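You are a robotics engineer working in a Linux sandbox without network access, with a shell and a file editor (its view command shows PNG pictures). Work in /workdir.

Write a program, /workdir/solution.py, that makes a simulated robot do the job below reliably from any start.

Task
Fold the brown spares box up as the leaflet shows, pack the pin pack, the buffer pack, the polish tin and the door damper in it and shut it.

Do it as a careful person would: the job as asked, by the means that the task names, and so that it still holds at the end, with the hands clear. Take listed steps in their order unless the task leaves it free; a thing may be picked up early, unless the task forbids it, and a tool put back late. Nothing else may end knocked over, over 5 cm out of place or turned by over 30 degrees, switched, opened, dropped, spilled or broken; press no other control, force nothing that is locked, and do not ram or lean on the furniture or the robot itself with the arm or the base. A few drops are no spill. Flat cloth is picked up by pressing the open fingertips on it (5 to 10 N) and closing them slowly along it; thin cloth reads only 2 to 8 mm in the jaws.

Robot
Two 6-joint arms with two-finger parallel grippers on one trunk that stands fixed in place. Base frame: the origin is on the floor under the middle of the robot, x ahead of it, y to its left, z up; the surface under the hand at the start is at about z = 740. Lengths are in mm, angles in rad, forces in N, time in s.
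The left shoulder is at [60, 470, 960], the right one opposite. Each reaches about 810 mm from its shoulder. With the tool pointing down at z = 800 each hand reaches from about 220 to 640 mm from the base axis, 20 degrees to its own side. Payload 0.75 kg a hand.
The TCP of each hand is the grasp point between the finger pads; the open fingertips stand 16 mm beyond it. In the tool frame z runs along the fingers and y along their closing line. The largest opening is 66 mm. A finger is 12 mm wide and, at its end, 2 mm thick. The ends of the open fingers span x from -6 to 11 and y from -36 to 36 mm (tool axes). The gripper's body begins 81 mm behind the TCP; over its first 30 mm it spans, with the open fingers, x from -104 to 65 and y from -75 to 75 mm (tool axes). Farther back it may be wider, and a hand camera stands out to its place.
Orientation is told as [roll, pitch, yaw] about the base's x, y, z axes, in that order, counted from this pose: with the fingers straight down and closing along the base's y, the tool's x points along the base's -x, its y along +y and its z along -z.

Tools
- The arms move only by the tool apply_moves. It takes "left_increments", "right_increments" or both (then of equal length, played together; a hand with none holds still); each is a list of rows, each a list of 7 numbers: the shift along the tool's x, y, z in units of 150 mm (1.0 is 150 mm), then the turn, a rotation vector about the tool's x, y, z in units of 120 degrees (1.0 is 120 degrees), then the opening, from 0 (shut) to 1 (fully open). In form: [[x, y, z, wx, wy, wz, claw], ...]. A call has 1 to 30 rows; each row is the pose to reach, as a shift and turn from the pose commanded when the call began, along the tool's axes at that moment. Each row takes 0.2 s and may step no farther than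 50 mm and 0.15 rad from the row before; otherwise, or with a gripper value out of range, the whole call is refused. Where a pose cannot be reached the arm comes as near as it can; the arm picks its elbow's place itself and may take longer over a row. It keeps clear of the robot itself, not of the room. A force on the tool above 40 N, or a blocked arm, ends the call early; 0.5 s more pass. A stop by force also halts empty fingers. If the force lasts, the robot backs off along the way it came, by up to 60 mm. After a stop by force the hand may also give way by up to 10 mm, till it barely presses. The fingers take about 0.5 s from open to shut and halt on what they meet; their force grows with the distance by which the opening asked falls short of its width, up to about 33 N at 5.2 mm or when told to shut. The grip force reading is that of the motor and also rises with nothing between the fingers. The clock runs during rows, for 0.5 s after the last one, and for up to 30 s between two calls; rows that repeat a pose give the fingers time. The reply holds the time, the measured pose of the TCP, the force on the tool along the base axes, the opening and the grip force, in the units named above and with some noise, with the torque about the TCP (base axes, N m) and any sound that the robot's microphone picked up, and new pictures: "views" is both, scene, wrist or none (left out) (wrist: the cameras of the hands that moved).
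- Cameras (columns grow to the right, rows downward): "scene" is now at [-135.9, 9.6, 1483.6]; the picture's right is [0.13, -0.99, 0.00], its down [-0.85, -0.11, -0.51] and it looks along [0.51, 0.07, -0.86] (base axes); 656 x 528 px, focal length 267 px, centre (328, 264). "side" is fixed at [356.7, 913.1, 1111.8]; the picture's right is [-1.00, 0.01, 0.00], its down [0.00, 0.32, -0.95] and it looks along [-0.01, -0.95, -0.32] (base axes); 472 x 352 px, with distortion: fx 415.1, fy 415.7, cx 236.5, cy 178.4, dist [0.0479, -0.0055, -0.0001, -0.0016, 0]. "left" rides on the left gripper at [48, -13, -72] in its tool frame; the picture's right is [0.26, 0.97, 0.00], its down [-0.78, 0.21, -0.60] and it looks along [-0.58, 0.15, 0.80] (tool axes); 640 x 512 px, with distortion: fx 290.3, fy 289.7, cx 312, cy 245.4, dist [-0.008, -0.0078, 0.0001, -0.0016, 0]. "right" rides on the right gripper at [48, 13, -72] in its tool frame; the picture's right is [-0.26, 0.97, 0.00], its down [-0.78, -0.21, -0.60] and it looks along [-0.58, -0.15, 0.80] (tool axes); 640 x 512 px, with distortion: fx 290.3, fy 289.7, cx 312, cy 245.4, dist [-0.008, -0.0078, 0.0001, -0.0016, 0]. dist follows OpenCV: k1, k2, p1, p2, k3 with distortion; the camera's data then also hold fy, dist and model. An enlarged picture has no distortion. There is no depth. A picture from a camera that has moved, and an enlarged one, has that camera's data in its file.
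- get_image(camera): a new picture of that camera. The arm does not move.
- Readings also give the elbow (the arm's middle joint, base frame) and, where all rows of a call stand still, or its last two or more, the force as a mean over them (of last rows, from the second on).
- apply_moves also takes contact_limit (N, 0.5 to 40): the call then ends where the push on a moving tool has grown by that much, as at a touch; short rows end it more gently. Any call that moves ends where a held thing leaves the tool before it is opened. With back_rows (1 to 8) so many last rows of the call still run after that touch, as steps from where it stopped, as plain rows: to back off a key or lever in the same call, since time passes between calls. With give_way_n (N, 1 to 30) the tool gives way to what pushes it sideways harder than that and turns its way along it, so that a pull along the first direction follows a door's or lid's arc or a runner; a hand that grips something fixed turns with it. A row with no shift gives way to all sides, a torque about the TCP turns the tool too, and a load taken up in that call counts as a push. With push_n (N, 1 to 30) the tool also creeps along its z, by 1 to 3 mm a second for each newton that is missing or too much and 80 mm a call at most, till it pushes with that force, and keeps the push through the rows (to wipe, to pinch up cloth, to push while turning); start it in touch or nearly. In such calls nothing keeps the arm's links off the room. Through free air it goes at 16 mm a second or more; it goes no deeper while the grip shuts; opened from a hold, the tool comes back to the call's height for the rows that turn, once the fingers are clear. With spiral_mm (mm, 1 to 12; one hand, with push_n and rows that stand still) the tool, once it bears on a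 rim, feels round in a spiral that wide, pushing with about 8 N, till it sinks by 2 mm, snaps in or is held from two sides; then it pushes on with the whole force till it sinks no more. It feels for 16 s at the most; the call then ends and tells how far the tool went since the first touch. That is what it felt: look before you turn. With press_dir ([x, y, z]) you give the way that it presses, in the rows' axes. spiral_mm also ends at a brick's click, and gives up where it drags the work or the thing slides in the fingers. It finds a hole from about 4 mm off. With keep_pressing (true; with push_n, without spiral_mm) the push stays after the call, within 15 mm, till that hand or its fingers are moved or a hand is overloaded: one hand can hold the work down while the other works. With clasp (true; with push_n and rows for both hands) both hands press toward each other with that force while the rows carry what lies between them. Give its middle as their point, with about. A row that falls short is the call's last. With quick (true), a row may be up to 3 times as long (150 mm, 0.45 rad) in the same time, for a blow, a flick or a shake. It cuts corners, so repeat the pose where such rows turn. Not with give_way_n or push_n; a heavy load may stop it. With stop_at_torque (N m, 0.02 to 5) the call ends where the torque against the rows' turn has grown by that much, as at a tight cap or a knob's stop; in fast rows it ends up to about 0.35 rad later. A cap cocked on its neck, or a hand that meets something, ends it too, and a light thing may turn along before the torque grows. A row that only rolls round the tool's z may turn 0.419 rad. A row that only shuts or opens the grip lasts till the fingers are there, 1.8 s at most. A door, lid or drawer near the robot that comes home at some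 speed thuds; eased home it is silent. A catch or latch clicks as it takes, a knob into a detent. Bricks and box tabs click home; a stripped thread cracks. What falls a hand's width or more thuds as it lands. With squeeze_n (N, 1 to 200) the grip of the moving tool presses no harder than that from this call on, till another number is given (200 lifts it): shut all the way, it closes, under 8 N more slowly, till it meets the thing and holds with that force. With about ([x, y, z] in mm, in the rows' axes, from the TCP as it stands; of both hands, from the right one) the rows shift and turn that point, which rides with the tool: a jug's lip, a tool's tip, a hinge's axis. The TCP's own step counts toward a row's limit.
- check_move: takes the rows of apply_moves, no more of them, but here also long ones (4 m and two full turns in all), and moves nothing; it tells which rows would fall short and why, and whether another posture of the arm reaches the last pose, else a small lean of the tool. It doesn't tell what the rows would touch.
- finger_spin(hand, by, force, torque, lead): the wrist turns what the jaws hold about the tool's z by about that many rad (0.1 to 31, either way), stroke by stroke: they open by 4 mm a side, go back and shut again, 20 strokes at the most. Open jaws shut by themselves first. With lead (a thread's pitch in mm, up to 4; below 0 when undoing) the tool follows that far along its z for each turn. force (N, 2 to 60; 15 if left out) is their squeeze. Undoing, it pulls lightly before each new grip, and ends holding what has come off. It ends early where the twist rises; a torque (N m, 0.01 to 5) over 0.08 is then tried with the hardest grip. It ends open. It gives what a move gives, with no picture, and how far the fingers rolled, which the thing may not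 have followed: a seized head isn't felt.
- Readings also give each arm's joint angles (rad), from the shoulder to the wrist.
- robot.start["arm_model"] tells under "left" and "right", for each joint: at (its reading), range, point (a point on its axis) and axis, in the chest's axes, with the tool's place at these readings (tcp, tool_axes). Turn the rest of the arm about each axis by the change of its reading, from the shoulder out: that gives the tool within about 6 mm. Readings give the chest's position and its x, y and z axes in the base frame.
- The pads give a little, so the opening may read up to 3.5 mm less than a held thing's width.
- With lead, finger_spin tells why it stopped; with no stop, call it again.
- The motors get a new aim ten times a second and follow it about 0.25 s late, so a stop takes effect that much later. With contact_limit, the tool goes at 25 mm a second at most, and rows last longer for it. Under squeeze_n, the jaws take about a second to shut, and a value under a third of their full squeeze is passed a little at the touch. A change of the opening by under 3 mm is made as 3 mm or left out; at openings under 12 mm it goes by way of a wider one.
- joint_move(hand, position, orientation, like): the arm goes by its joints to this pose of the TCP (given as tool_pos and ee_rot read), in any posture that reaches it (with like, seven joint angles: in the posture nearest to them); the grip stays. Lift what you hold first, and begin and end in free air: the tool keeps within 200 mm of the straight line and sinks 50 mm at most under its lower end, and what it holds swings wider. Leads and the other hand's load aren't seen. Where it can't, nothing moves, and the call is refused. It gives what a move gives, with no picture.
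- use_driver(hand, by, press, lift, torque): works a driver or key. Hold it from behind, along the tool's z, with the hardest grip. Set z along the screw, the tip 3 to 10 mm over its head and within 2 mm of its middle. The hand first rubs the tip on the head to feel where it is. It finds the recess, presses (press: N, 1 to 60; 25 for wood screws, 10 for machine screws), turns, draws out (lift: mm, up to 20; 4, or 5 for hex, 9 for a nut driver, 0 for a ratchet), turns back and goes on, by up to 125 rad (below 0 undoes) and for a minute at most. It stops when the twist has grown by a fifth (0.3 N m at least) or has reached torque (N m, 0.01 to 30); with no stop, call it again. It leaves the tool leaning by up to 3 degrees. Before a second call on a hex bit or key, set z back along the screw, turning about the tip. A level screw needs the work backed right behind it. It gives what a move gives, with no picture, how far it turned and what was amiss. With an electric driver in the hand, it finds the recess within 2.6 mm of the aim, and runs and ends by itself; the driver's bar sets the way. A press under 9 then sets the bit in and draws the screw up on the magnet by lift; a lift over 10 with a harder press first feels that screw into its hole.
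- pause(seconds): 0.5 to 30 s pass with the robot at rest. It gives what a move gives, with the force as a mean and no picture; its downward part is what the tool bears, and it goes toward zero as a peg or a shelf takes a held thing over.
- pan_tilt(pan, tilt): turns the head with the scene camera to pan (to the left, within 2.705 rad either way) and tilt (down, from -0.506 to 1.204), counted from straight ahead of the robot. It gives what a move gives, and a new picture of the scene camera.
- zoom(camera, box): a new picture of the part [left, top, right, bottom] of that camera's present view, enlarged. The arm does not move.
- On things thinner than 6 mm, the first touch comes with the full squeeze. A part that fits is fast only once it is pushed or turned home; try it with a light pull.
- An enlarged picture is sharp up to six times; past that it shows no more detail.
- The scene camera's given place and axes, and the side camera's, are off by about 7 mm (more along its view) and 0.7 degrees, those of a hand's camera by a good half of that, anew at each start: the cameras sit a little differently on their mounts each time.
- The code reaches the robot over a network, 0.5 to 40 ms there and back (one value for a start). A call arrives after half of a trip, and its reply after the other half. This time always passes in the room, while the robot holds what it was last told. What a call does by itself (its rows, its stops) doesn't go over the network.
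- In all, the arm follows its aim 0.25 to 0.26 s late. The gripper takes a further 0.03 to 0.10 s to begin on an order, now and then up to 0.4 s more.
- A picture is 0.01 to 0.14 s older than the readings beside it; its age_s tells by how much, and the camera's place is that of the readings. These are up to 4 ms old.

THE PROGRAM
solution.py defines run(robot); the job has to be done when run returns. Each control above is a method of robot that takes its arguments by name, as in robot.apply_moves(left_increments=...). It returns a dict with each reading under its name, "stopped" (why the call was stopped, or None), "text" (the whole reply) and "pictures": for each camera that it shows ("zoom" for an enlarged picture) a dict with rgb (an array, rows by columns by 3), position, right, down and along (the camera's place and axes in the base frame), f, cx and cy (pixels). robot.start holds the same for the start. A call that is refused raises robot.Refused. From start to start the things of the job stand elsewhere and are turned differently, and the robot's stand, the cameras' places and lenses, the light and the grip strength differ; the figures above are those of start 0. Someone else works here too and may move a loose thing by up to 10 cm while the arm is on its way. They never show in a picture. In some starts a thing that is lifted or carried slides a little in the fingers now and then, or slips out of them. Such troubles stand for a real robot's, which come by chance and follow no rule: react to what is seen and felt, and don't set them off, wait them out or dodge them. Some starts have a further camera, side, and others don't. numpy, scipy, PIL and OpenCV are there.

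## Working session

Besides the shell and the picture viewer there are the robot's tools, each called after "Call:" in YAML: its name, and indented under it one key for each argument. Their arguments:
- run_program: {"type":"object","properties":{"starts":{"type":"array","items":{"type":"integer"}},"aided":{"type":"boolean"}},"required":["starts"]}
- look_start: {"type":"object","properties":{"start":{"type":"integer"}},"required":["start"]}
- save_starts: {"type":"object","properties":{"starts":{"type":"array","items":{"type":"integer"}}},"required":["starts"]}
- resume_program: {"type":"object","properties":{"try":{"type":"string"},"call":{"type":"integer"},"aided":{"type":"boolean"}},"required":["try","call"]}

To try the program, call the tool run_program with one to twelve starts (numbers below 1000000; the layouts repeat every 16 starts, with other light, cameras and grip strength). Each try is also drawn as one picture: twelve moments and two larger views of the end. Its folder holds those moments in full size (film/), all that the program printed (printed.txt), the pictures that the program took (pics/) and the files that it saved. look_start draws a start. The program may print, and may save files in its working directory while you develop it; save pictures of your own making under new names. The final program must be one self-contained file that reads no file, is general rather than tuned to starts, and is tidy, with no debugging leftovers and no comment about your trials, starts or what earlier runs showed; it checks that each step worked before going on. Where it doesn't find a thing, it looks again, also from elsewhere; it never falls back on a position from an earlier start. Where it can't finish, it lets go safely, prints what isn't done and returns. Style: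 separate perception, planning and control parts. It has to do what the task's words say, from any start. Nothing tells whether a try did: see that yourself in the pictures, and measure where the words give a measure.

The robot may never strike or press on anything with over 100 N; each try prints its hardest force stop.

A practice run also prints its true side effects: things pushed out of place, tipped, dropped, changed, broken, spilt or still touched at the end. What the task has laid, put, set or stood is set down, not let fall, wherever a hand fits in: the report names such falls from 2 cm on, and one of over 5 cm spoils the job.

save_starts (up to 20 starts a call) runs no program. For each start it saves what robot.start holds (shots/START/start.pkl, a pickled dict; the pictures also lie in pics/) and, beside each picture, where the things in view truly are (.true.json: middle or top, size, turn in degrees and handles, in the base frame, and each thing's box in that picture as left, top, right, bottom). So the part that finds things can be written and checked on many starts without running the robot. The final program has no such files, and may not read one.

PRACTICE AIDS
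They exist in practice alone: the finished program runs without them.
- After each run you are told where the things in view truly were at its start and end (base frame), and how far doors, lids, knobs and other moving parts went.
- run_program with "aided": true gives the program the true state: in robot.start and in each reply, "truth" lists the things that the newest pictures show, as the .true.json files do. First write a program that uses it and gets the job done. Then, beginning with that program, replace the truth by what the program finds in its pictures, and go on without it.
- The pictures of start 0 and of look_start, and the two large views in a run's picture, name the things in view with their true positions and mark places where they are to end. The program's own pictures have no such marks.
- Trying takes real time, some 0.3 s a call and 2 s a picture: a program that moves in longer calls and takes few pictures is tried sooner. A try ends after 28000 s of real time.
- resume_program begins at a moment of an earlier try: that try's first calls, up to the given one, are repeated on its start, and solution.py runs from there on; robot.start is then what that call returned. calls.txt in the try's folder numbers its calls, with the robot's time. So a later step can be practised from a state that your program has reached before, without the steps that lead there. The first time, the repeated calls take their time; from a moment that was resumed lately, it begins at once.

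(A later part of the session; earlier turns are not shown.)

```bash
cd /workdir; cat src/b_sight.py
```

```text
# ---------------------------------------------------------------- perception

class Picture:
    """A picture with its camera; the camera's place can be given in place of the one it came with."""

    def __init__(self, data, place=None):
        self.rgb = cv2.GaussianBlur(data["rgb"].astype(np.float32), (0, 0), 0.7)
        self.p, self.R = place or (vec(*data["position"]),
                                   squared_up(np.array([data["right"], data["down"], data["along"]]).T))
        self.f = vec(data["f"], data.get("fy", data["f"]))
        self.centre = vec(data["cx"], data["cy"])
        self.dist = data.get("dist", (0, 0, 0, 0))

    @cached_property
    def robot(self):
        """The pixels that show the black robot."""
        high, low = self.rgb.max(2), self.rgb.min(2)
        dark = (high < 0.45 * np.percentile(self.rgb[..., 0], 90)) & (excess(high, low) < 0.16)
        dark &= excess(self.rgb[..., 1], self.rgb[..., 0]) < 0.07
        return cv2.dilate(cv2.morphologyEx(np.uint8(dark), cv2.MORPH_OPEN, np.ones((9, 9))), np.ones((9, 9))) > 0

    @cached_property
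    def colours(self):
        return np.where(self.robot[..., None], np.nan, self.rgb)

    @cached_property
    def brown(self):
        """How much each pixel has of the card's colour."""
        return excess(self.colours[..., 0], self.colours[..., 2])

    @cached_property
    def slope(self):
        """The relative change of brightness to the right and downward."""
        return np.dstack(np.gradient(np.log(self.colours[..., 0] + 30))[::-1])

    def project(self, points):
        c = (np.asarray(points) - self.p) @ self.R
        x, y = (c[..., i] / np.maximum(c[..., 2], 1) for i in (0, 1))
        k1, k2, p1, p2 = self.dist[:4]
        r2 = np.minimum(x * x + y * y, 3)
        k = 1 + k1 * r2 + k2 * r2 * r2
        return np.stack([x * k + 2 * p1 * x * y + p2 * (r2 + 2 * x * x),
                         y * k + p1 * (r2 + 2 * y * y) + 2 * p2 * x * y], -1) * self.f + self.centre

    def cast(self, points, height):
        """Where the points appear to lie on the level plane at that height."""
        rays = points - self.p
        return self.p + rays * (height - self.p[2]) / rays[:, 2:]

    @staticmethod
    def sample(layer, pixels):
        pixels = np.float32(np.clip(pixels - 0.5, -9, 9999))
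        return cv2.remap(layer, pixels[..., 0], pixels[..., 1], cv2.INTER_LINEAR,
                         borderMode=cv2.BORDER_CONSTANT, borderValue=[np.nan] * 3)

    def normals(self, points, directions):
        """The pixels of points on an edge, and the edge's normal in the picture."""
        pixels = self.project(points)
        along = self.project(points + directions * 0.1) - pixels
        return pixels, along[:, ::-1] * (1, -1) / (np.linalg.norm(along, axis=1, keepdims=True) + 1e-9)


def excess(one, other):
    return (one - other) / (one + other + 30)


class Grid:
    """Square cells on a level plane, as seen from above."""

    def __init__(self, centre, half_x, half_y, size):
        self.size = size
        xs, ys = (np.arange(-(half // size), half // size + 1) * size for half in (half_x, half_y))
        self.points = centre + np.stack(np.broadcast_arrays(xs[:, None], ys[None, :], 0), -1)
        self.x, self.y = self.points[..., 0], self.points[..., 1]

    def view(self, picture, layer):
        return picture.sample(layer, picture.project(self.points))

    def index(self, points):
        steps = np.round((np.asarray(points) - self.points[0, 0]) / self.size).astype(int)
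        return tuple(np.clip(steps[..., i], 0, self.x.shape[i] - 1) for i in (0, 1))

    def cover(self, shapes):
        cells = np.zeros(self.x.shape, np.uint8)
        for shape in shapes:
            corners = (shape - self.points[0, 0])[:, 1::-1] / self.size
            cv2.fillConvexPoly(cells, cv2.convexHull(np.int32(np.round(corners * 16))), 1, shift=4)
        return cells > 0

    def distance(self, cells):
        """From each cell to the nearest of these."""
        return ndimage.distance_transform_edt(~cells) * self.size if cells.any() else np.full(cells.shape, np.inf)

    def match(self, evidence, patterns):
        """The score, point and key of the pattern that fits best."""
        results = []
        for key, pattern in patterns.items():
            padded = np.pad(np.float32(evidence), len(pattern) // 2)
            _, score, _, (j, i) = cv2.minMaxLoc(cv2.matchTemplate(padded, np.float32(pattern), cv2.TM_CCORR))
            results.append((score, self.points[i, j], key))
        return max(results, key=lambda result: result[0])


PLAN = Grid(vec(430, -80, TABLE), 430, 700, 4)
ON_TABLE = (20, 20, 1e-3, 1e-3, 1e-3, 6)
IN_SPACE = (30, 30, 30, 6, 6, 6)


def outline(picture, box):
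    """The edge points that stand against the background, and their outward steps of one pixel."""
    points, directions = box.edges()
    rays = points - picture.p
    steps = np.cross(directions, rays)
    steps *= (rays @ picture.R[:, 2] / picture.f[0] / (np.linalg.norm(steps, axis=1) + 1e-9))[:, None]
    free = [np.isinf(box.first_hit(picture.p, points + steps * k)) for k in (0.2, -0.2)]
    index = np.flatnonzero((free[0] != free[1]) & (rays @ picture.R[:, 2] > 30))
    return index, directions[index], (steps * np.where(free[0], 1, -1)[:, None])[index]


def find_outline(picture, box, reach):
    """Seeks the card's outline across the expected one: which points, their normals, and where along them."""
    index, directions, steps = outline(picture, box)
    points = box.edges()[0][index]
    pixels, normals = picture.normals(points, directions)
    normals *= np.sign(np.sum(normals * (picture.project(points + steps) - pixels), 1))[:, None]
    offsets = np.arange(-reach - 2, reach + 2.01, 0.5)
    profiles = picture.sample(picture.brown, pixels[:, None] + normals[:, None] * offsets[:, None])
    falls, offsets = np.nan_to_num(profiles[:, :-4] - profiles[:, 4:]), offsets[2:-2]
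    best = np.argmax(falls[:, 1:-1] * (1 - 0.3 * np.abs(offsets[1:-1]) / reach), 1) + 1
    before, peak, after = (falls[np.arange(len(best)), best + k] for k in (-1, 0, 1))
    offset = offsets[best] + 0.25 * np.clip((before - after) / np.minimum(before - 2 * peak + after, -1e-6), -2, 2)
    seen = np.isfinite(picture.sample(picture.brown, pixels[:, None]))[:, 0]
    for k in (3, max(reach, 5)):
        seen &= np.isinf(box.first_hit(picture.p, points + steps * k))
    found = seen & (peak > 0.05) & (before > 0) & (after > 0)
    return index[found], normals[found], (np.sum(pixels * normals, 1) + offset)[found], seen.sum()


def align(picture, box, freedom, reaches, hinges=()):
    """Moves and bends the model onto the card's outline; also tells how many points fit, and what share."""
    sigma = vec(*freedom, *[10] * len(hinges))
    for reach in reaches:
        index, normals, goals, seen = find_outline(picture, box, reach)

        def across(change):
            return np.sum(picture.project(box.nudged(change, hinges).edges()[0][index]) * normals, 1)

        now = across(np.zeros(len(sigma)))
        J = np.array([across(probe * 0.01) - now for probe in np.eye(len(sigma))]).T * 100
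        change = np.zeros(len(sigma))
        for power in (1, 2, 2, 2):
            weights = (1 + ((goals - now - J @ change) * 4 / reach) ** 2) ** -power
            change = np.linalg.solve(J.T @ (J * weights[:, None]) + np.diag(reach ** 2 / sigma ** 2),
                                     J.T @ (weights * (goals - now)))
        fitting = np.sum(np.abs(goals - now - J @ change) < 2)
        box = box.nudged(change, hinges)
    return box, fitting, fitting / max(seen, 1)


def edge_score(picture, box, names, unexplained):
    """How well the visible edges of these panels meet those edges in the picture that are yet to be explained."""
    points, directions = box.edges(names)
    pixels, normals = picture.normals(points, directions)
    slopes = np.abs(np.sum(picture.sample(picture.slope, pixels[:, None])[:, 0] * normals, 1))
    scores = (np.minimum(slopes, 0.09) - 0.025) * picture.sample(unexplained, pixels[:, None])[:, 0]
    return np.nansum(scores[box.first_hit(picture.p, points) > 0.997])


def read_hinges(picture, box, greatest):
    """The model with a hinge, or a hinge and the next one, at the angles that the picture shows."""
    moving, unexplained = carried_by(next(iter(greatest))), np.ones(picture.brown.shape, np.float32)
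    for x, y in picture.project(box.edges([name for name in PANELS if name not in moving])[0]):
        cv2.circle(unexplained, (int(x), int(y)), 4, 0, -1)
    ranges = [np.arange(0, most + 1, 1.5 * (len(greatest) - i)) for i, most in enumerate(greatest.values())]
    models = (box.folded(dict(zip(greatest, angles))) for angles in product(*ranges))
    return max(models, key=lambda model: edge_score(picture, model, moving, unexplained))


def search_box(picture, box, yaws):
    """The place at which the model's shape best covers what is brown."""
    around = Grid(vec(*box.p[:2], TABLE), 400, 400, PLAN.size)
    patterns = {}
    for yaw in yaws:
        model = box.placed(*box.p[:2], yaw)
        cover = around.cover([picture.cast(model.corners(name), TABLE) for name in PANELS])
        patterns[yaw] = 2.0 * cover - (around.distance(cover) < 25)
    _, p, yaw = PLAN.match(np.nan_to_num(np.clip((PLAN.view(picture, picture.brown) - 0.15) * 12, -1, 1)), patterns)
    return box.placed(*p[:2], yaw)


def camera_place(picture, box, reaches):
    """Where the camera must be for the flat blank to lie as given, or None."""
    seen, fitting, share = align(picture, box, IN_SPACE, reaches)
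    if fitting < 70 or share < 0.7:
        return None
    back = box.R @ seen.R.T
    return box.p + back @ (picture.p - seen.p), back @ picture.R


def calibrate(views, blank):
    """The errors of both arms and the blank's true pose, from views of it by the hands' cameras."""
    def unpack(x):
        return {"left": x[3:15], "right": x[15:]}, blank.placed(*(vec(*blank.p[:2], blank.yaw) + x[:3]))

    def misfit(x):
        (errors, box), terms = unpack(x), [x / spread]
        for (arm, q, picture), p, R in measured:
            (p1, R1), p2, R2 = arm.camera(picture, q, errors[arm.name]), box.p + box.R @ p, box.R @ R
            terms += [(p1 - p2 + (R1 - R2) @ (100 * Z)) / 0.8, to_vector(R1 @ R2.T) / 0.003]
        return np.concatenate(terms)

    spread = vec(12, 12, 1, *([0.04] * 6 + [4] * 3 + [0.007] * 3) * 2)
    x = np.zeros(len(spread))
    for reaches in ((45, 32, 22, 14, 9, 6, 4, 3), (16, 10, 6, 4, 3, 3)):
        (errors, box), measured = unpack(x), []
        for arm, q, picture in views:
            corrected = copy(picture)
            corrected.p, corrected.R = arm.camera(picture, q, errors[arm.name])
            place = camera_place(corrected, box, reaches)
            if place:
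                measured.append(((arm, q, picture), box.R.T @ (place[0] - box.p), box.R.T @ place[1]))
        fit = least_squares(misfit, x, x_scale=spread, loss="soft_l1", f_scale=2)
        x = fit.x
    counts = [sum(view[0].name == name for view, _, _ in measured) for name in ("left", "right")]
    if min(counts) < 4 or np.median(np.abs(fit.fun[len(x):])) > 1.5:
        raise Trouble("the hands' cameras do not agree on where the blank lies")
    return unpack(x)


class Room:
    """The table top: its near edge, and how far it is from each place to the rim and to what stands on it."""

    def __init__(self, picture, blank):
        rgb = PLAN.view(picture, picture.colours)
        off_card = PLAN.distance(PLAN.cover([blank.corners(name) for name in PANELS]))
        ratio = np.nan_to_num(rgb / np.nanmedian(rgb[(off_card > 12) & (off_card < 60)], 0))
        light = ratio.mean(2)
        grey = (light > 0.68) & (light < 1.24) & (np.ptp(ratio, axis=2) < 0.17 * light)
        parts = ndimage.label(ndimage.binary_opening(grey, np.ones((5, 5))))[0]
        table = np.isin(parts, parts[(off_card < 20) & (parts > 0)])
        self.edge = np.percentile([PLAN.x[column, 0].min() for column in table.T if column.sum() > 40], 20)
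        table |= (off_card < 10) & (PLAN.x >= self.edge)
        parts = ndimage.label(PLAN.cover([PLAN.points[table]]) & (light > 1.24) & (off_card > 4))[0]
        large = np.flatnonzero(np.bincount(parts.ravel())[1:] > 400) + 1
        self.standing = PLAN.cover([PLAN.points[parts == part] for part in large])
        table = ndimage.binary_fill_holes(ndimage.grey_closing(np.uint8(table), size=(25, 25))) & ~self.standing
        self.to_rim, self.to_standing = PLAN.distance(~table), PLAN.distance(self.standing)
        self.searched = np.logical_or.accumulate(table[::-1])[::-1]

    def depth(self, y):
        """How far out the table is clear."""
        return np.min(PLAN.x[:, 0], where=self.standing[:, PLAN.index((0, y, 0))[1]], initial=PLAN.x.max())


def thing_evidence(picture, grid, colour, taken):
    """For each cell, from -1 to 1: how much it looks like a part of a thing of that colour."""
    red, green, blue = cv2.split(grid.view(picture, picture.colours))
    known = np.isfinite(green) & ~grid.cover(taken)
    if not known.any():
        return np.zeros(known.shape)
    ground = cv2.medianBlur(np.uint8(np.where(known, green, np.median(green[known]))), int(50 / grid.size) * 2 + 1)
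    masks = {"red": excess(red, green) > 0.18,
             "green": (excess(green, red) > 0.08) & (excess(green, blue) > 0.02),
             "blue": (excess(blue, red) > 0.2) & (excess(blue, green) > 0.08),
             "white": (green > 1.24 * ground) & (excess(red, blue) < 0.15)}
    evidence = np.select([masks[colour], masks["white"]], [1, 0.6], -1)
    return ndimage.grey_closing(evidence, size=int(6 / grid.size) * 2 + 1) * known


def thing_pattern(picture, thing, size):
    """What a thing's top and the ground about it should add to the score, as this camera sees them."""
    kind = thing.kind
    base, top = thing.shape(kind.length - size, kind.width - size), thing.p + Z * kind.height
    grid = Grid(top, 66, 66, size)
    face, body = (grid.cover([picture.cast(np.vstack([base + Z * kind.height, base + Z * low]), top[2])])
                  for low in (kind.height - kind.band, 0))
    around = (grid.distance(body) <= 6) & ~body
    return face / face.sum() - 0.5 * around / around.sum()


def find_things(picture, room):
    """Those of the things that the picture shows."""
    found, bodies = {}, []
    for name, kind in KINDS.items():
        top = TABLE + kind.height
        thing, taken = Thing(kind, vec(*picture.p[:2], TABLE), 0), [picture.cast(body, top) for body in bodies]
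        grid, yaws = Grid(vec(430, -80, top), 330, 640, 3), range(0, 180, 15)
        for _ in range(2):
            evidence = thing_evidence(picture, grid, kind.colour, taken)
            evidence = np.where(room.searched[PLAN.index(grid.points)], evidence, np.minimum(evidence, 0))
            patterns = {yaw: thing_pattern(picture, thing._replace(yaw=yaw), grid.size)
                        for yaw in ([0] if thing.round else yaws)}
            score, p, yaw = grid.match(evidence, patterns)
            thing = Thing(kind, vec(*p[:2], TABLE), yaw)
            grid, yaws = Grid(p, 75, 75, 1), range(yaw - 22, yaw + 23, 2)
        if score > (1.25 if kind.colour == "white" else 0.8):
            found[name] = thing
            base = thing.shape(kind.length + 6, kind.width + 6)
            bodies.append(np.vstack([base, base + Z * kind.height]))
    return found


class Sight:
    """Takes pictures with the head's camera and those of the hands, and follows the box in them."""

    TABLE_CORNERS = [vec(x, y, TABLE) for x in (150, 700) for y in (-560, 480)]

    def __init__(self, hands):
        self.hands, self.robot = hands, hands.robot
        self.overview = self.place = None

    def turn_head(self, pan, tilt):
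        self.overview = Picture(self.hands.take(self.robot.pan_tilt(pan=pan, tilt=tilt))["pictures"]["scene"])
        self.place = None

    def zoom(self, points):
        pixels, size = self.overview.project(points), vec(*self.overview.rgb.shape[1::-1])
        half = size / 2 * np.clip(np.max(np.ptp(pixels, axis=0) / size), 1 / 6, 1)
        middle = np.clip((pixels.min(0) + pixels.max(0)) / 2, half, size - half)
        reply = self.robot.zoom(camera="scene", box=np.r_[middle - half, middle + half].astype(int).tolist())
        return Picture(self.hands.take(reply)["pictures"]["zoom"], self.place)

    def table(self):
        return self.zoom(self.TABLE_CORNERS)

    def close_up(self, box, names=PANELS, margin=25):
        corners = np.vstack([box.corners(name) for name in names])
        return self.zoom(np.vstack([corners + margin * (X + Y), corners - margin * (X + Y)]))

    def from_hand(self, arm):
        picture = Picture(self.hands.take(self.robot.get_image(camera=arm.name))["pictures"][arm.name])
        picture.p, picture.R = arm.camera(picture, arm.q, arm.errors)
        return picture

    def search(self, box):
        picture = self.table()
        box = search_box(picture, box, range(0, 360, 4))
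        return align(picture, box, ON_TABLE, (12, 8, 5, 4, 3))[0]

    def follow(self, box, *changed):
        """The box as it is now; changed gives sets of hinges that may have moved, with their greatest angles."""
        changed = [hinges for hinges in changed if all(map(box.moves, hinges))]
        for _ in range(3):
            picture = self.close_up(box.folded({name: 0 for hinges in changed for name in hinges}))
            seen = align(picture, box, ON_TABLE, (24, 16, 10, 6, 4, 3))[0]
            for hinges in changed:
                seen = read_hinges(picture, seen, hinges)
            bent = [name for name, angle in seen.angles.items() if angle > 4 and box.moves(name)]
            seen, fitting, share = align(picture, seen, ON_TABLE, (8, 5, 4, 3), bent)
            if fitting > 60 and share > 0.55:
                return seen
            box = self.search(box)
        raise Trouble("the box is not to be seen")

    def confirm(self, box, hinges=(), within=8):
        """Makes sure that the box has not been moved while the hands were on their way; tells its exact place."""
        seen, fitting, share = align(self.close_up(box), box, ON_TABLE, (12, 8, 5, 3), hinges)
        if share < 0.4 or (fitting > 40 and norm(seen.p - box.p) + 2 * abs(wrap(seen.yaw - box.yaw)) > within):
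            raise Trouble("the box has moved")
        return seen if fitting > 40 else box
```

```bash
cd /workdir; cat src/c_control.py
```

```text
# ---------------------------------------------------------------- control

OPEN = 66.0
TIP = vec(2, 0, 16)
DOWN = np.diag([-1.0, 1.0, -1.0])
JOINTS = [0, 1, 3, 4, 5, 6]
STIFFNESS = vec(160, 185, 310, 70, 150, 15)
REACH = 582.0

# The point between the fingertips, the tool's axes, the opening and the push; None leaves one as it is.
Aim = namedtuple("Aim", "p R w F", defaults=(None,) * 4)


class Chain:
    """Kinematics of one arm, up to the point between the fingertips."""

    def __init__(self, model, chest):
        self.home = np.array(model["at"])[JOINTS]
        self.limits = np.array(model["range"])[JOINTS].T
        self.points = np.array(model["point"])[JOINTS] + chest
        self.axes = np.array([unit(axis) for axis in np.array(model["axis"])[JOINTS]])
        self.tool = squared_up(np.array(model["tool_axes"]).T)
        self.tip = np.array(model["tcp"]) + chest + self.tool @ TIP

    def links(self, q):
        R, t = np.eye(3), ZERO
        points, axes = [], []
        for point, axis, angle in zip(self.points, self.axes, q - self.home):
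            points.append(R @ point + t)
            axes.append(R @ axis)
            Q = spin(axis, angle)
            R, t = R @ Q, t + R @ (point - Q @ point)
        return R @ self.tip + t, R @ self.tool, np.array(points), np.array(axes)

    def pose(self, q):
        return self.links(q)[:2]

    def jacobian(self, q):
        p, R, points, axes = self.links(q)
        return p, R, np.vstack([np.cross(axes, p - points).T, axes.T])

    def solve(self, p, R, seed):
        q, weight = np.array(seed, float), vec(1, 1, 1, 200, 200, 200)
        for _ in range(60):
            at, Q, J = self.jacobian(q)
            error = np.r_[p - at, to_vector(R @ Q.T)] * weight
            if np.abs(error).max() < 0.02:
                break
            J = J * weight[:, None]
            step = np.linalg.solve(J.T @ J + 4 * np.eye(6), J.T @ error)
            q += step * min(1, 0.4 / np.abs(step).max())
        return q, np.abs(error).max()

    def slack(self, q):
        """By how much the command must lead each joint to move it down and up its scale."""
        p, R, P, axes = self.links(q)
        masses = [((P[1] + P[2]) / 2, 0.8), ((P[2] + P[3]) / 2, 0.4), ((P[3] + P[4]) / 2, 0.25),
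                  (P[5], 0.1), (p + R @ vec(-17, 0, -126), 0.6)]
        load = [sum(axes[j] @ cross(c - P[j], -Z) * m * 0.00981 for c, m in masses[j - 1:]) for j in (1, 2)]
        return vec(-3, -9 - 5.7 * load[0], -3 - 3.3 * load[1], -2, -6, -5) / 1000, vec(3, -3, 0, 4, 5, 4) / 1000


class Arm:
    """One arm: its readings, the errors of its joints and camera, and what it was last told."""

    def __init__(self, start, name):
        self.name, self.side = name, 1 if name == "left" else -1
        chest = vec(*start["chest position"])
        self.shoulder = chest + vec(60, 470 * self.side, 0)
        self.chain = Chain(start["arm_model"][name], chest)
        self.errors = np.zeros(12)
        self.read(start)
        self.sent, self.claw = self.q, min(OPEN, self.width)
        self.rebase()

    @property
    def offset(self):
        return self.errors[:6]

    def read(self, reply):
        self.q = np.array(reply[self.name + "_joint angles"])[JOINTS]
        self.force = np.array(reply[self.name + "_wrist_force"])
        self.width = reply[self.name + "_width"]

    def pose(self):
        return self.chain.pose(self.q + self.offset)

    def camera(self, picture, q, errors):
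        """The true place of the hand's camera, given the one that the readings tell."""
        (p0, R0), (p1, R1) = self.chain.pose(q), self.chain.pose(q + errors[:6])
        return p1 + R1 @ (R0.T @ (picture.p - p0) + errors[6:9]), R1 @ R0.T @ picture.R @ to_matrix(errors[9:])

    def rebase(self):
        self.aim = Aim(*self.pose(), self.claw, ZERO)

    def to_wrist(self, p, R):
        return p - R @ (TIP + 200 * Z) - self.shoulder

    def reaches(self, p, R, reach=REACH):
        """Whether a pose lies within that reach of the wrist, and the shoulder has play left to bear down."""
        wrist = self.to_wrist(p, R)
        stretch = norm(wrist)
        return 240 < stretch < reach and np.degrees(np.arcsin(wrist[2] / stretch) + np.arccos(stretch / 606)) > 13.5

    def within_reach(self, p, R, reach=596):
        """The point itself, or else the nearest at its height that the arm reaches."""
        wrist = self.to_wrist(p, R)
        return p - level(wrist) * max(0, norm(wrist[:2]) - np.sqrt(max(reach ** 2 - wrist[2] ** 2, 0)))

    def joints(self, p, R, seed):
        q, miss = self.chain.solve(p, R, seed + self.offset)
        if miss > 1 or q[2] < 0:
            raise Trouble(f"a pose is out of the {self.name} arm's reach")
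        return q - self.offset

    def posture(self, p, R):
        """The joint angles for a pose, with the elbow up and the forearm not turned over."""
        options = []
        for roll in (0, 2, -2):
            q, miss = self.chain.solve(p, R, vec(0.7, 0.33, 1.72, 0, 0.89, roll))
            q[5] = (q[5] + np.pi) % (2 * np.pi) - np.pi
            options.append((miss + abs(q[3]) + 10 * (q[2] < 0), q - self.offset))
        return min(options, key=lambda option: option[0])[1]

    def strain(self, q, F):
        """How far the commands must lie beyond the joints to push with the force F."""
        return self.chain.jacobian(q + self.offset)[2][:3].T @ F / 1000 / STIFFNESS

    def plan(self, aims, step, swing):
        """Joint commands and openings that lead through the aims in spite of friction."""
        last, rows = self.aim, []
        q = self.joints(last.p, last.R, self.q)
        reached = q if last.F.any() else self.q
        base = self.sent - self.strain(q, last.F)
        for aim in aims:
            aim = Aim(*[old if new is None else new for old, new in zip(last, aim)])
            w = to_vector(last.R.T @ aim.R)
            n = int(np.ceil(max(norm(aim.p - last.p) / step, norm(w) / swing, norm(aim.F - last.F) / 5, 0.01)))
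            for f in np.arange(1, n + 1) / n:
                q = self.joints(last.p + f * (aim.p - last.p), last.R @ to_matrix(f * w), q)
                change = q - reached
                moves = np.abs(change) > vec(1, 1, 1.5, 3, 3, 4) / 1000
                low, high = self.chain.slack(q)
                new = np.where(moves, q + np.where(change > 0, high, low), base)
                strain = self.strain(q, last.F + f * (aim.F - last.F))
                if moves[1] and abs(new[1] - base[1] - change[1]) > 0.015:
                    # The shoulder turns back: its slack is taken up in a row of its own.
                    base[1] = new[1] - change[1]
                    rows.append((base + strain, rows[-1][1] if rows else last.w))
                base, reached = new, np.where(moves, q, reached)
                rows.append((base + strain, last.w + f * (aim.w - last.w)))
            last = aim
        self.aim = last
        return rows

    def route(self, p, R, w=None, floor=lambda p: 0):
        """Aims along a line that keeps above the floor, with the wrist turning the way its joints allow."""
        first, last = self.joints(self.aim.p, self.aim.R, self.q), self.posture(p, R)
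        n = int(max(np.abs(last - first).max() / 0.13, norm(p - self.aim.p) / 38)) + 1
        aims = []
        for f in np.arange(1, n) / n:
            at, Q = self.aim.p + f * (p - self.aim.p), self.chain.pose(first + f * (last - first) + self.offset)[1]
            at[2] = max(at[2], floor(at))
            aims.append(Aim(self.within_reach(at, Q), Q))
        return aims + [Aim(p, R, w)]


class Hands:
    """Moves both arms, keeping count of the poses that they were told."""

    def __init__(self, robot):
        self.robot = robot
        self.left, self.right = self.both = [Arm(robot.start, name) for name in ("left", "right")]
        self.adrift = True
        self.clicks = 0

    def take(self, reply):
        for arm in self.both:
            if arm.name + "_joint angles" in reply:
                arm.read(reply)
        self.clicks += sum(line.count("click") for line in reply["text"].splitlines() if "heard" in line)
        return reply

    def wait(self, seconds):
        self.take(self.robot.pause(seconds=seconds))

    def resync(self):
        """Tells each arm its aim outright, so that the count of what it was told is true again."""
        for arm in self.both:
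            q = arm.posture(arm.aim.p, arm.aim.R)
            p, R = arm.chain.pose(q)
            self.take(self.robot.joint_move(hand=arm.name, position=(p - R @ TIP).tolist(),
                                            orientation=Rotation.from_matrix(R @ DOWN).as_euler("xyz").tolist(),
                                            like=np.insert(q, 2, 0).tolist()))
            arm.sent = q
        self.adrift = False

    @staticmethod
    def divided(arm, script):
        """The commands within the joints' limits, in steps that the robot accepts."""
        rows, q0, w0 = [], arm.sent, arm.claw
        for q, w in script:
            q = np.clip(q, arm.chain.limits[0] + 0.03, arm.chain.limits[1] - 0.03)
            (p0, R0), (p1, R1) = arm.chain.pose(q0), arm.chain.pose(q)
            n = int(np.ceil(max(norm(p1 - p0) / 43, norm(to_vector(R0.T @ R1)) / 0.14, 0.01)))
            rows += [(q0 + (q - q0) * i / n, w0 + (w - w0) * i / n) for i in range(1, n + 1)]
            q0, w0 = q, w
        return rows

    @staticmethod
    def increments(arm, rows):
        p0, R0 = arm.chain.pose(arm.sent)
        poses = [(*arm.chain.pose(q), w) for q, w in rows]
        return [np.r_[R0.T @ (p - R @ TIP - p0 + R0 @ TIP) / 150, to_vector(R0.T @ R) / np.radians(120),
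                      np.clip(w / OPEN, 0, 1)].tolist() for p, R, w in poses]

    def play(self, scripts, rest=0, **options):
        """Sends joint commands as rows, followed by so many rows at rest."""
        scripts = {arm: self.divided(arm, script) for arm, script in scripts.items()}
        count = max(map(len, scripts.values())) + rest
        for first in range(0, count, 30):
            parts = {arm: [rows[min(i, len(rows) - 1)] for i in range(first, min(first + 30, count))]
                     for arm, rows in scripts.items()}
            call = {arm.name + "_increments": self.increments(arm, rows) for arm, rows in parts.items()}
            reply = self.take(self.robot.apply_moves(**call, **options))
            for arm, rows in parts.items():
                arm.sent, arm.claw = rows[-1]
            if reply["stopped"] or "short by" in reply["text"]:
                self.adrift = True
                for arm in self.both:
                    arm.sent = arm.q
                    arm.rebase()
                raise Trouble(reply["stopped"] or "a hand fell short of its aim")

    def move(self, paths, step=20, swing=0.1, **options):
        self.play({arm: arm.plan(aims, step, swing) for arm, aims in paths.items()}, **options)

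    def settle(self, *arms, within=1.0):
        """Takes out what error friction has left."""
        for _ in range(4):
            scripts = {}
            for arm in arms:
                if norm(arm.pose()[0] - arm.aim.p) > within:
                    error = arm.joints(arm.aim.p, arm.aim.R, arm.q) - arm.q
                    low, high = arm.chain.slack(arm.q)
                    lead = np.where(error > 0, np.maximum(high, arm.sent - arm.q), np.minimum(low, arm.sent - arm.q))
                    moves = np.abs(error) > vec(1, 1, 1.5, 3, 3, 6) / 1000
                    scripts[arm] = [(np.where(moves, arm.q + lead + error, arm.sent), arm.claw)]
            if scripts:
                self.play(scripts)

    def bear(self, arm, force, tries=4):
        """Makes a fingertip that rests on something press straight down with this force."""
        for _ in range(tries):
            error = arm.force - force * Z
            if abs(error[2]) < 3 and norm(error[:2]) < 6:
                break
            error *= (0.6, 0.6, 0.9)
            self.play({arm: [(arm.sent + arm.strain(arm.q, error * min(1, 12 / norm(error))), arm.claw)]}, rest=2)
        arm.aim = arm.aim._replace(p=arm.pose()[0], F=-force * Z)

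    def relax(self, *arms):
        pushing = [arm for arm in arms if arm.aim.F.any()]
        if pushing:
            self.move({arm: [Aim(F=ZERO)] for arm in pushing})
        for arm in arms:
            arm.rebase()

    def rise(self, *arms, height=TABLE + 115):
        self.relax(*arms)
        paths = {arm: [Aim(arm.within_reach(vec(*arm.aim.p[:2], height), arm.aim.R))]
                 for arm in arms if arm.aim.p[2] < height - 10}
        if paths:
            self.move(paths)
```

```bash
cd /workdir; cat src/d_plan.py
```

```text
# ---------------------------------------------------------------- planning

# The robot's own plate, and the outermost points of a hand in its axes, counted from the fingertips.
PLATE_EDGE, PLATE_TOP = 178, 845
HAND = np.array([(x, y * s, z - back) for s in (1, -1) for back in (0, 45) for x, y, z in
                 ((-106, 30, -112), (63, 25, -97), (25, 75, -97), (-25, 75, -97))], float)

# Where the base is to lie for a step: its y, its best, least and greatest x, how far the table must reach in
# towards the robot from its middle, and how far out a hand needs room beside which v.
Station = namedtuple("Station", "y best least most support room v")
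STATIONS = {"far side": Station(-65, 350, 320, 378, 58, 187, 0),
            "near side": Station(-65, 402, 393, 470, 162, 0, 0),
            "near ears": Station(-65, 398, 385, 470, 58, 0, 0),
            "far ears": Station(-65, 388, 330, 412, 58, 166, 0),
            "walls": Station(-65, 390, 330, 425, 58, 0, 0),
            "left packs": Station(40, 365, 335, 385, 58, 0, 0),
            "right packs": Station(-65, 390, 335, 430, 58, 0, 0),
            "flap": Station(125, 385, 368, 400, 58, 0, 0),
            "far wing": Station(125, 385, 335, 400, 58, 174, 225),
            "near wing": Station(125, 385, 368, 460, 150, 0, 0),
            "lid": Station(45, 385, 340, 400, 58, 0, 0)}


def workable(arm, room, p, R, reach=REACH):
    """Whether the arm reaches a pose, with its hand clear of the robot's plate and of what stands on the table."""
    hull = p + HAND @ R.T
    if not arm.reaches(p, R, reach) or np.any((hull[:, 0] < PLATE_EDGE) & (hull[:, 2] < PLATE_TOP)):
        return False
    if room and room.to_standing[PLAN.index(hull - np.outer(hull[:, 2] - TABLE, X / 4))].min() < 6:
        return False
    q = arm.posture(p, R)
    return bool(np.all((q > arm.chain.limits[0] + 0.15) & (q < arm.chain.limits[1] - 0.06)))


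def least_tilt(arm, points, axes, least=0):
    """The least tilt at which the tool, turned as axes(tilt) tells, reaches all the points."""
    for tilt in range(least, 50):
        if all(arm.reaches(p, axes(tilt)) for p in points):
            return tilt
    raise Trouble(f"the {arm.name} hand does not reach the card")


def stance(arm, points, toward, least, across=None):
    """Axes for pressing on the points with fingers that point down and, as far as need be, in a direction."""
    outward = max((p - arm.shoulder for p in points), key=norm)
    for share, tilt in product((0, 0.2, 0.4, 0.7, 1), range(least, 46)):
        heading = level(toward * (1 - share) + level(outward) * share)
        R = frame(heading * tan(tilt) - Z, cross(Z, heading) if across is None else across)
        if all(arm.reaches(p, R) for p in points):
            return R
    raise Trouble(f"the {arm.name} hand does not reach the card")


def headroom(box):
    """For each place of the fingertips, the height at which the hand clears the box."""
    points = box.edges()[0]

    def floor(p):
        apart = np.linalg.norm(points[:, :2] - p[:2], axis=1)
        return np.max(points[:, 2] + np.interp(apart, (55, 130, 180), (22, -60, -300)))

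    return floor


def viewpoints(arm, target):
    """Poses from which a hand's camera sees the target at many turns and tilts of the wrist."""
    ahead = level(target - arm.shoulder)
    sight, camera = unit(vec(-0.5, 0.15 * arm.side, 0.85)), vec(48, -13 * arm.side, -72) - TIP
    for roll, tilt, lean, distance in ((-130, 35, 0, 240), (-90, 10, -15, 240), (-60, 30, 25, 300),
                                       (-20, -10, -20, 230), (20, -10, 20, 330), (60, 30, -25, 300),
                                       (90, 10, 15, 240), (130, 35, 0, 240)):
        R = turn(cross(ahead, Z), tilt) @ turn(ahead, lean) @ turn(Z, roll) @ frame(-Z, cross(Z, ahead))
        p = np.clip(target - R @ (sight * distance + camera), (270, -900, TABLE + 110), (430, 900, 1200))
        inward = level(vec(330, 235 * arm.side, 0) - p)
        for shift in range(0, 400, 10):
            if workable(arm, None, p + inward * shift, R, 575):
                yield p + inward * shift, R
                break


def lookouts(arm, room):
    """Poses from which a hand's camera searches its half of the table."""
    for y, roll in product((330, 130), (60, 150, -120)):
        p, R = vec(345, y * arm.side, TABLE + 200), turn(Z, roll * -arm.side) @ DOWN
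        if workable(arm, room, p, R):
            yield p, R


def station_goal(box, room, station):
    """Where to bring the box for a step, or None if it lies well."""
    model = box.placed(0, station.y, 180)
    points = [*model.edges()[0][::3], *(model.at(-station.room, station.v + v) for v in range(-100, 101, 20))]
    most = min(station.most, *(room.depth(y) - x - 6 for x, y, _ in points))
    least = min(most - 6, max(station.least, room.edge + station.support))
    if least - 4 < box.p[0] < most + 4 and abs(box.p[1] - station.y) < 16 and abs(wrap(box.yaw - 180)) < 3.5:
        return None
    return box.placed(min(max(station.best, least + 4), most - 3), station.y, 180)


def between(box, goal, share):
    return box.placed(*(box.p + (goal.p - box.p) * share)[:2], box.yaw + wrap(goal.yaw - box.yaw) * share)


def footprint(*boxes):
    return PLAN.cover([box.corners(name) for box in boxes for name in PANELS])


def needed_area(box, goal):
    """The cells that the box sweeps on its way to the goal, and those that the fingers need round it there."""
    swept = footprint(*[between(box, goal, share) for share in np.linspace(0, 1, 12)])
    return (PLAN.distance(swept & ~footprint(box)) < 12) | (PLAN.distance(footprint(goal)) < 28)


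def drag_spots(arm, room, box, goal):
    """Where this hand can press on the flat parts of the blank to drag it, the best first."""
    for v, u in sorted(product((-155, -110, -30) if arm.side > 0 else (175, 250, 107), (0, -65, 65)),
                       key=lambda spot: abs(spot[1])):
        points = [end.at(u, v, CARD / 2) for end in (box, goal)]
        farthest = max(points, key=lambda p: norm(p - arm.shoulder))
        for toward in (level(farthest - arm.shoulder), -Y * arm.side):
            try:
                R = stance(arm, [*points, *(p + 60 * Z for p in points)], toward, 5)
            except Trouble:
                continue
            if all(p[0] > room.edge + 12 and workable(arm, room, p, R) and arm.posture(p, R)[4] > 0.25 for p in points):
                yield (u, v), R


def plan_drag(arms, room, box, goal):
    """As much of the way as can be done in one go, with each hand's spot and axes."""
    most = min(1, 25 / max(abs(wrap(goal.yaw - box.yaw)), 1))
    for needed, share in product((2, 1), (most, most / 2, most / 4)):
        stage = between(box, goal, share)
        spots = {arm: spot for arm in arms if (spot := next(drag_spots(arm, room, box, stage), None))}
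        if len(spots) >= needed:
            return stage, spots
    raise Trouble("the blank is out of reach")


def gap(one, other):
    """The distance between two convex shapes on the table, below 0 where they overlap."""
    directions = np.array([polar(1, angle) for angle in range(0, 360, 5)]).T
    return np.max((one[:, :2] @ directions).min(0) - (other[:, :2] @ directions).max(0))


def tool_for(thing, pitch, roll=0):
    """Axes for holding a thing across its width."""
    return turn(Z, thing.yaw) @ turn(Y, pitch) @ turn(X, roll) @ DOWN


def grip_point(thing):
    return thing.p + Z * 7.5


def askew(thing, other):
    return 0 if thing.round else abs(wrap(2 * (other.yaw - thing.yaw))) / 2


def grasps(arm, room, thing, others):
    """The ways to take a thing, the best first: its heading in the hand, the pitch and the roll."""
    def cost(option):
        held, pitch, roll = option
        fingers = Thing(thing.kind._replace(length=0), thing.p, held.yaw).shape(22, thing.kind.width + 46)
        crowding = sum(max(0, 4 - gap(fingers, other.footprint())) for other in others)
        awkward = abs(wrap(held.yaw - np.degrees(np.arctan2(*(thing.p - arm.shoulder)[1::-1]))))
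        return abs(pitch) + 2.5 * abs(roll) + 2 * askew(thing, held) + 3 * crowding + awkward / 60

    turned = [held for by in range(0, 360, 15) if askew(thing, held := thing._replace(yaw=thing.yaw + by)) < 31]
    for held, pitch, roll in sorted(product(turned, range(-36, 37, 6), [0] if thing.round else range(-30, 31, 6)),
                                    key=cost):
        if workable(arm, room, grip_point(thing), tool_for(held, pitch, roll), 592):
            yield held, pitch, roll


def plan_carry(arm, room, thing, others, places, steepest):
    """The tool's axes for taking a thing and for setting it at one of the places, and that place; or None."""
    for held, pitch, roll in grasps(arm, room, thing, others):
        if max(abs(pitch), 2 * abs(roll), 2 * askew(thing, held)) > steepest + 1:
            continue
        take = tool_for(held, pitch, roll)
        for place in places:
            turns = [place._replace(yaw=place.yaw + by) for by in (0, 180)]
            for laid in sorted(turns, key=lambda option: abs(wrap(option.yaw - held.yaw))):
                if all(workable(arm, room, grip_point(laid) + Z * up, tool_for(laid, pitch), 592) for up in (0, 75)):
                    return take, tool_for(laid, pitch), laid
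    return None


def places_aside(arm, room, thing, others, needed):
    """Free places on the table, away from the work, where this hand easily takes the thing again."""
    apart = np.hypot(PLAN.x - arm.shoulder[0], PLAN.y - arm.shoulder[1])
    crowd = np.minimum(PLAN.distance(PLAN.cover([other.footprint() for other in others])), 70)
    good = ((room.to_rim > 45) & (room.to_standing > 90) & (PLAN.distance(needed) > 45) & (crowd > 48)
            & (PLAN.x > 295) & (apart < 560) & ((PLAN.y > 215) if arm.side > 0 else (PLAN.y < -500)))
    cost = np.linalg.norm(PLAN.points - thing.p, axis=2) - 6 * crowd
    for p in PLAN.points[good][np.argsort(cost[good])][:200:40]:
        yield Thing(thing.kind, p, np.degrees(np.arctan2(*(p - arm.shoulder)[1::-1])))


def lies_inside(box, thing):
    """Whether a thing lies in the box, clear of where the wings and the flap come down."""
    u, v, _ = np.array([box.local(p) for p in thing.shape(thing.kind.length, thing.kind.width)]).T
    return np.abs(u).max() < 84 and v.min() > -67 and v.max() < 78


def places_inside(box, thing, others):
    """The thing's own place in the box or, if another thing is in the way, the nearest free ones."""
    u0, v0, heading = thing.kind.place
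    options = [(u0, v0, heading), *product(range(-42, 43, 14), range(-34, 43, 15), (0, 90))]
    places = [Thing(thing.kind, box.at(u, v, CARD), box.yaw + 90 + by)
              for u, v, by in sorted(options, key=lambda option: np.hypot(option[0] - u0, option[1] - v0))]
    return [place for place in places if lies_inside(box, place)
            and all(gap(place.footprint(), other.footprint()) > 2 for other in others)][:1]


class Section:
    """The upright plane across a hinge, in which d runs outward from the hinge and z up from the table."""

    def __init__(self, origin, outward, closing):
        self.origin, self.n = origin, outward
        self.outer = np.sign(outward @ closing)
        self.slant = ZERO

    def axes(self, lean):
        return frame(self.slant - Z - self.n * tan(lean), self.n * self.outer)

    def slanted(self, arm, d, lean):
        """Slants the tool along the hinge as far as the arm needs to reach d."""
        along = cross(Z, self.n)
        along *= np.sign(along @ (self.origin - arm.shoulder))
        self.slant = along * tan(least_tilt(arm, [self.origin + self.n * d],
                                            lambda tilt: frame(along * tan(tilt) - Z - self.n * tan(lean),
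                                                               self.n * self.outer)))
        return self

    def aim(self, d, z, lean, w=OPEN, push=(0, 0), finger=1):
        """Puts the outer finger (1), the inner one (-1) or the point between them (0) at d and z."""
        R = self.axes(lean)
        p = self.origin + self.n * d + Z * z - R[:, 1] * self.outer * finger * w / 2
        return Aim(p, R, w, self.n * push[0] + Z * push[1])

    def outer_finger(self, arm):
        p, R = arm.pose()
        p = p + R[:, 1] * self.outer * arm.width / 2 - self.origin
        return vec(p @ self.n, p[2])
```

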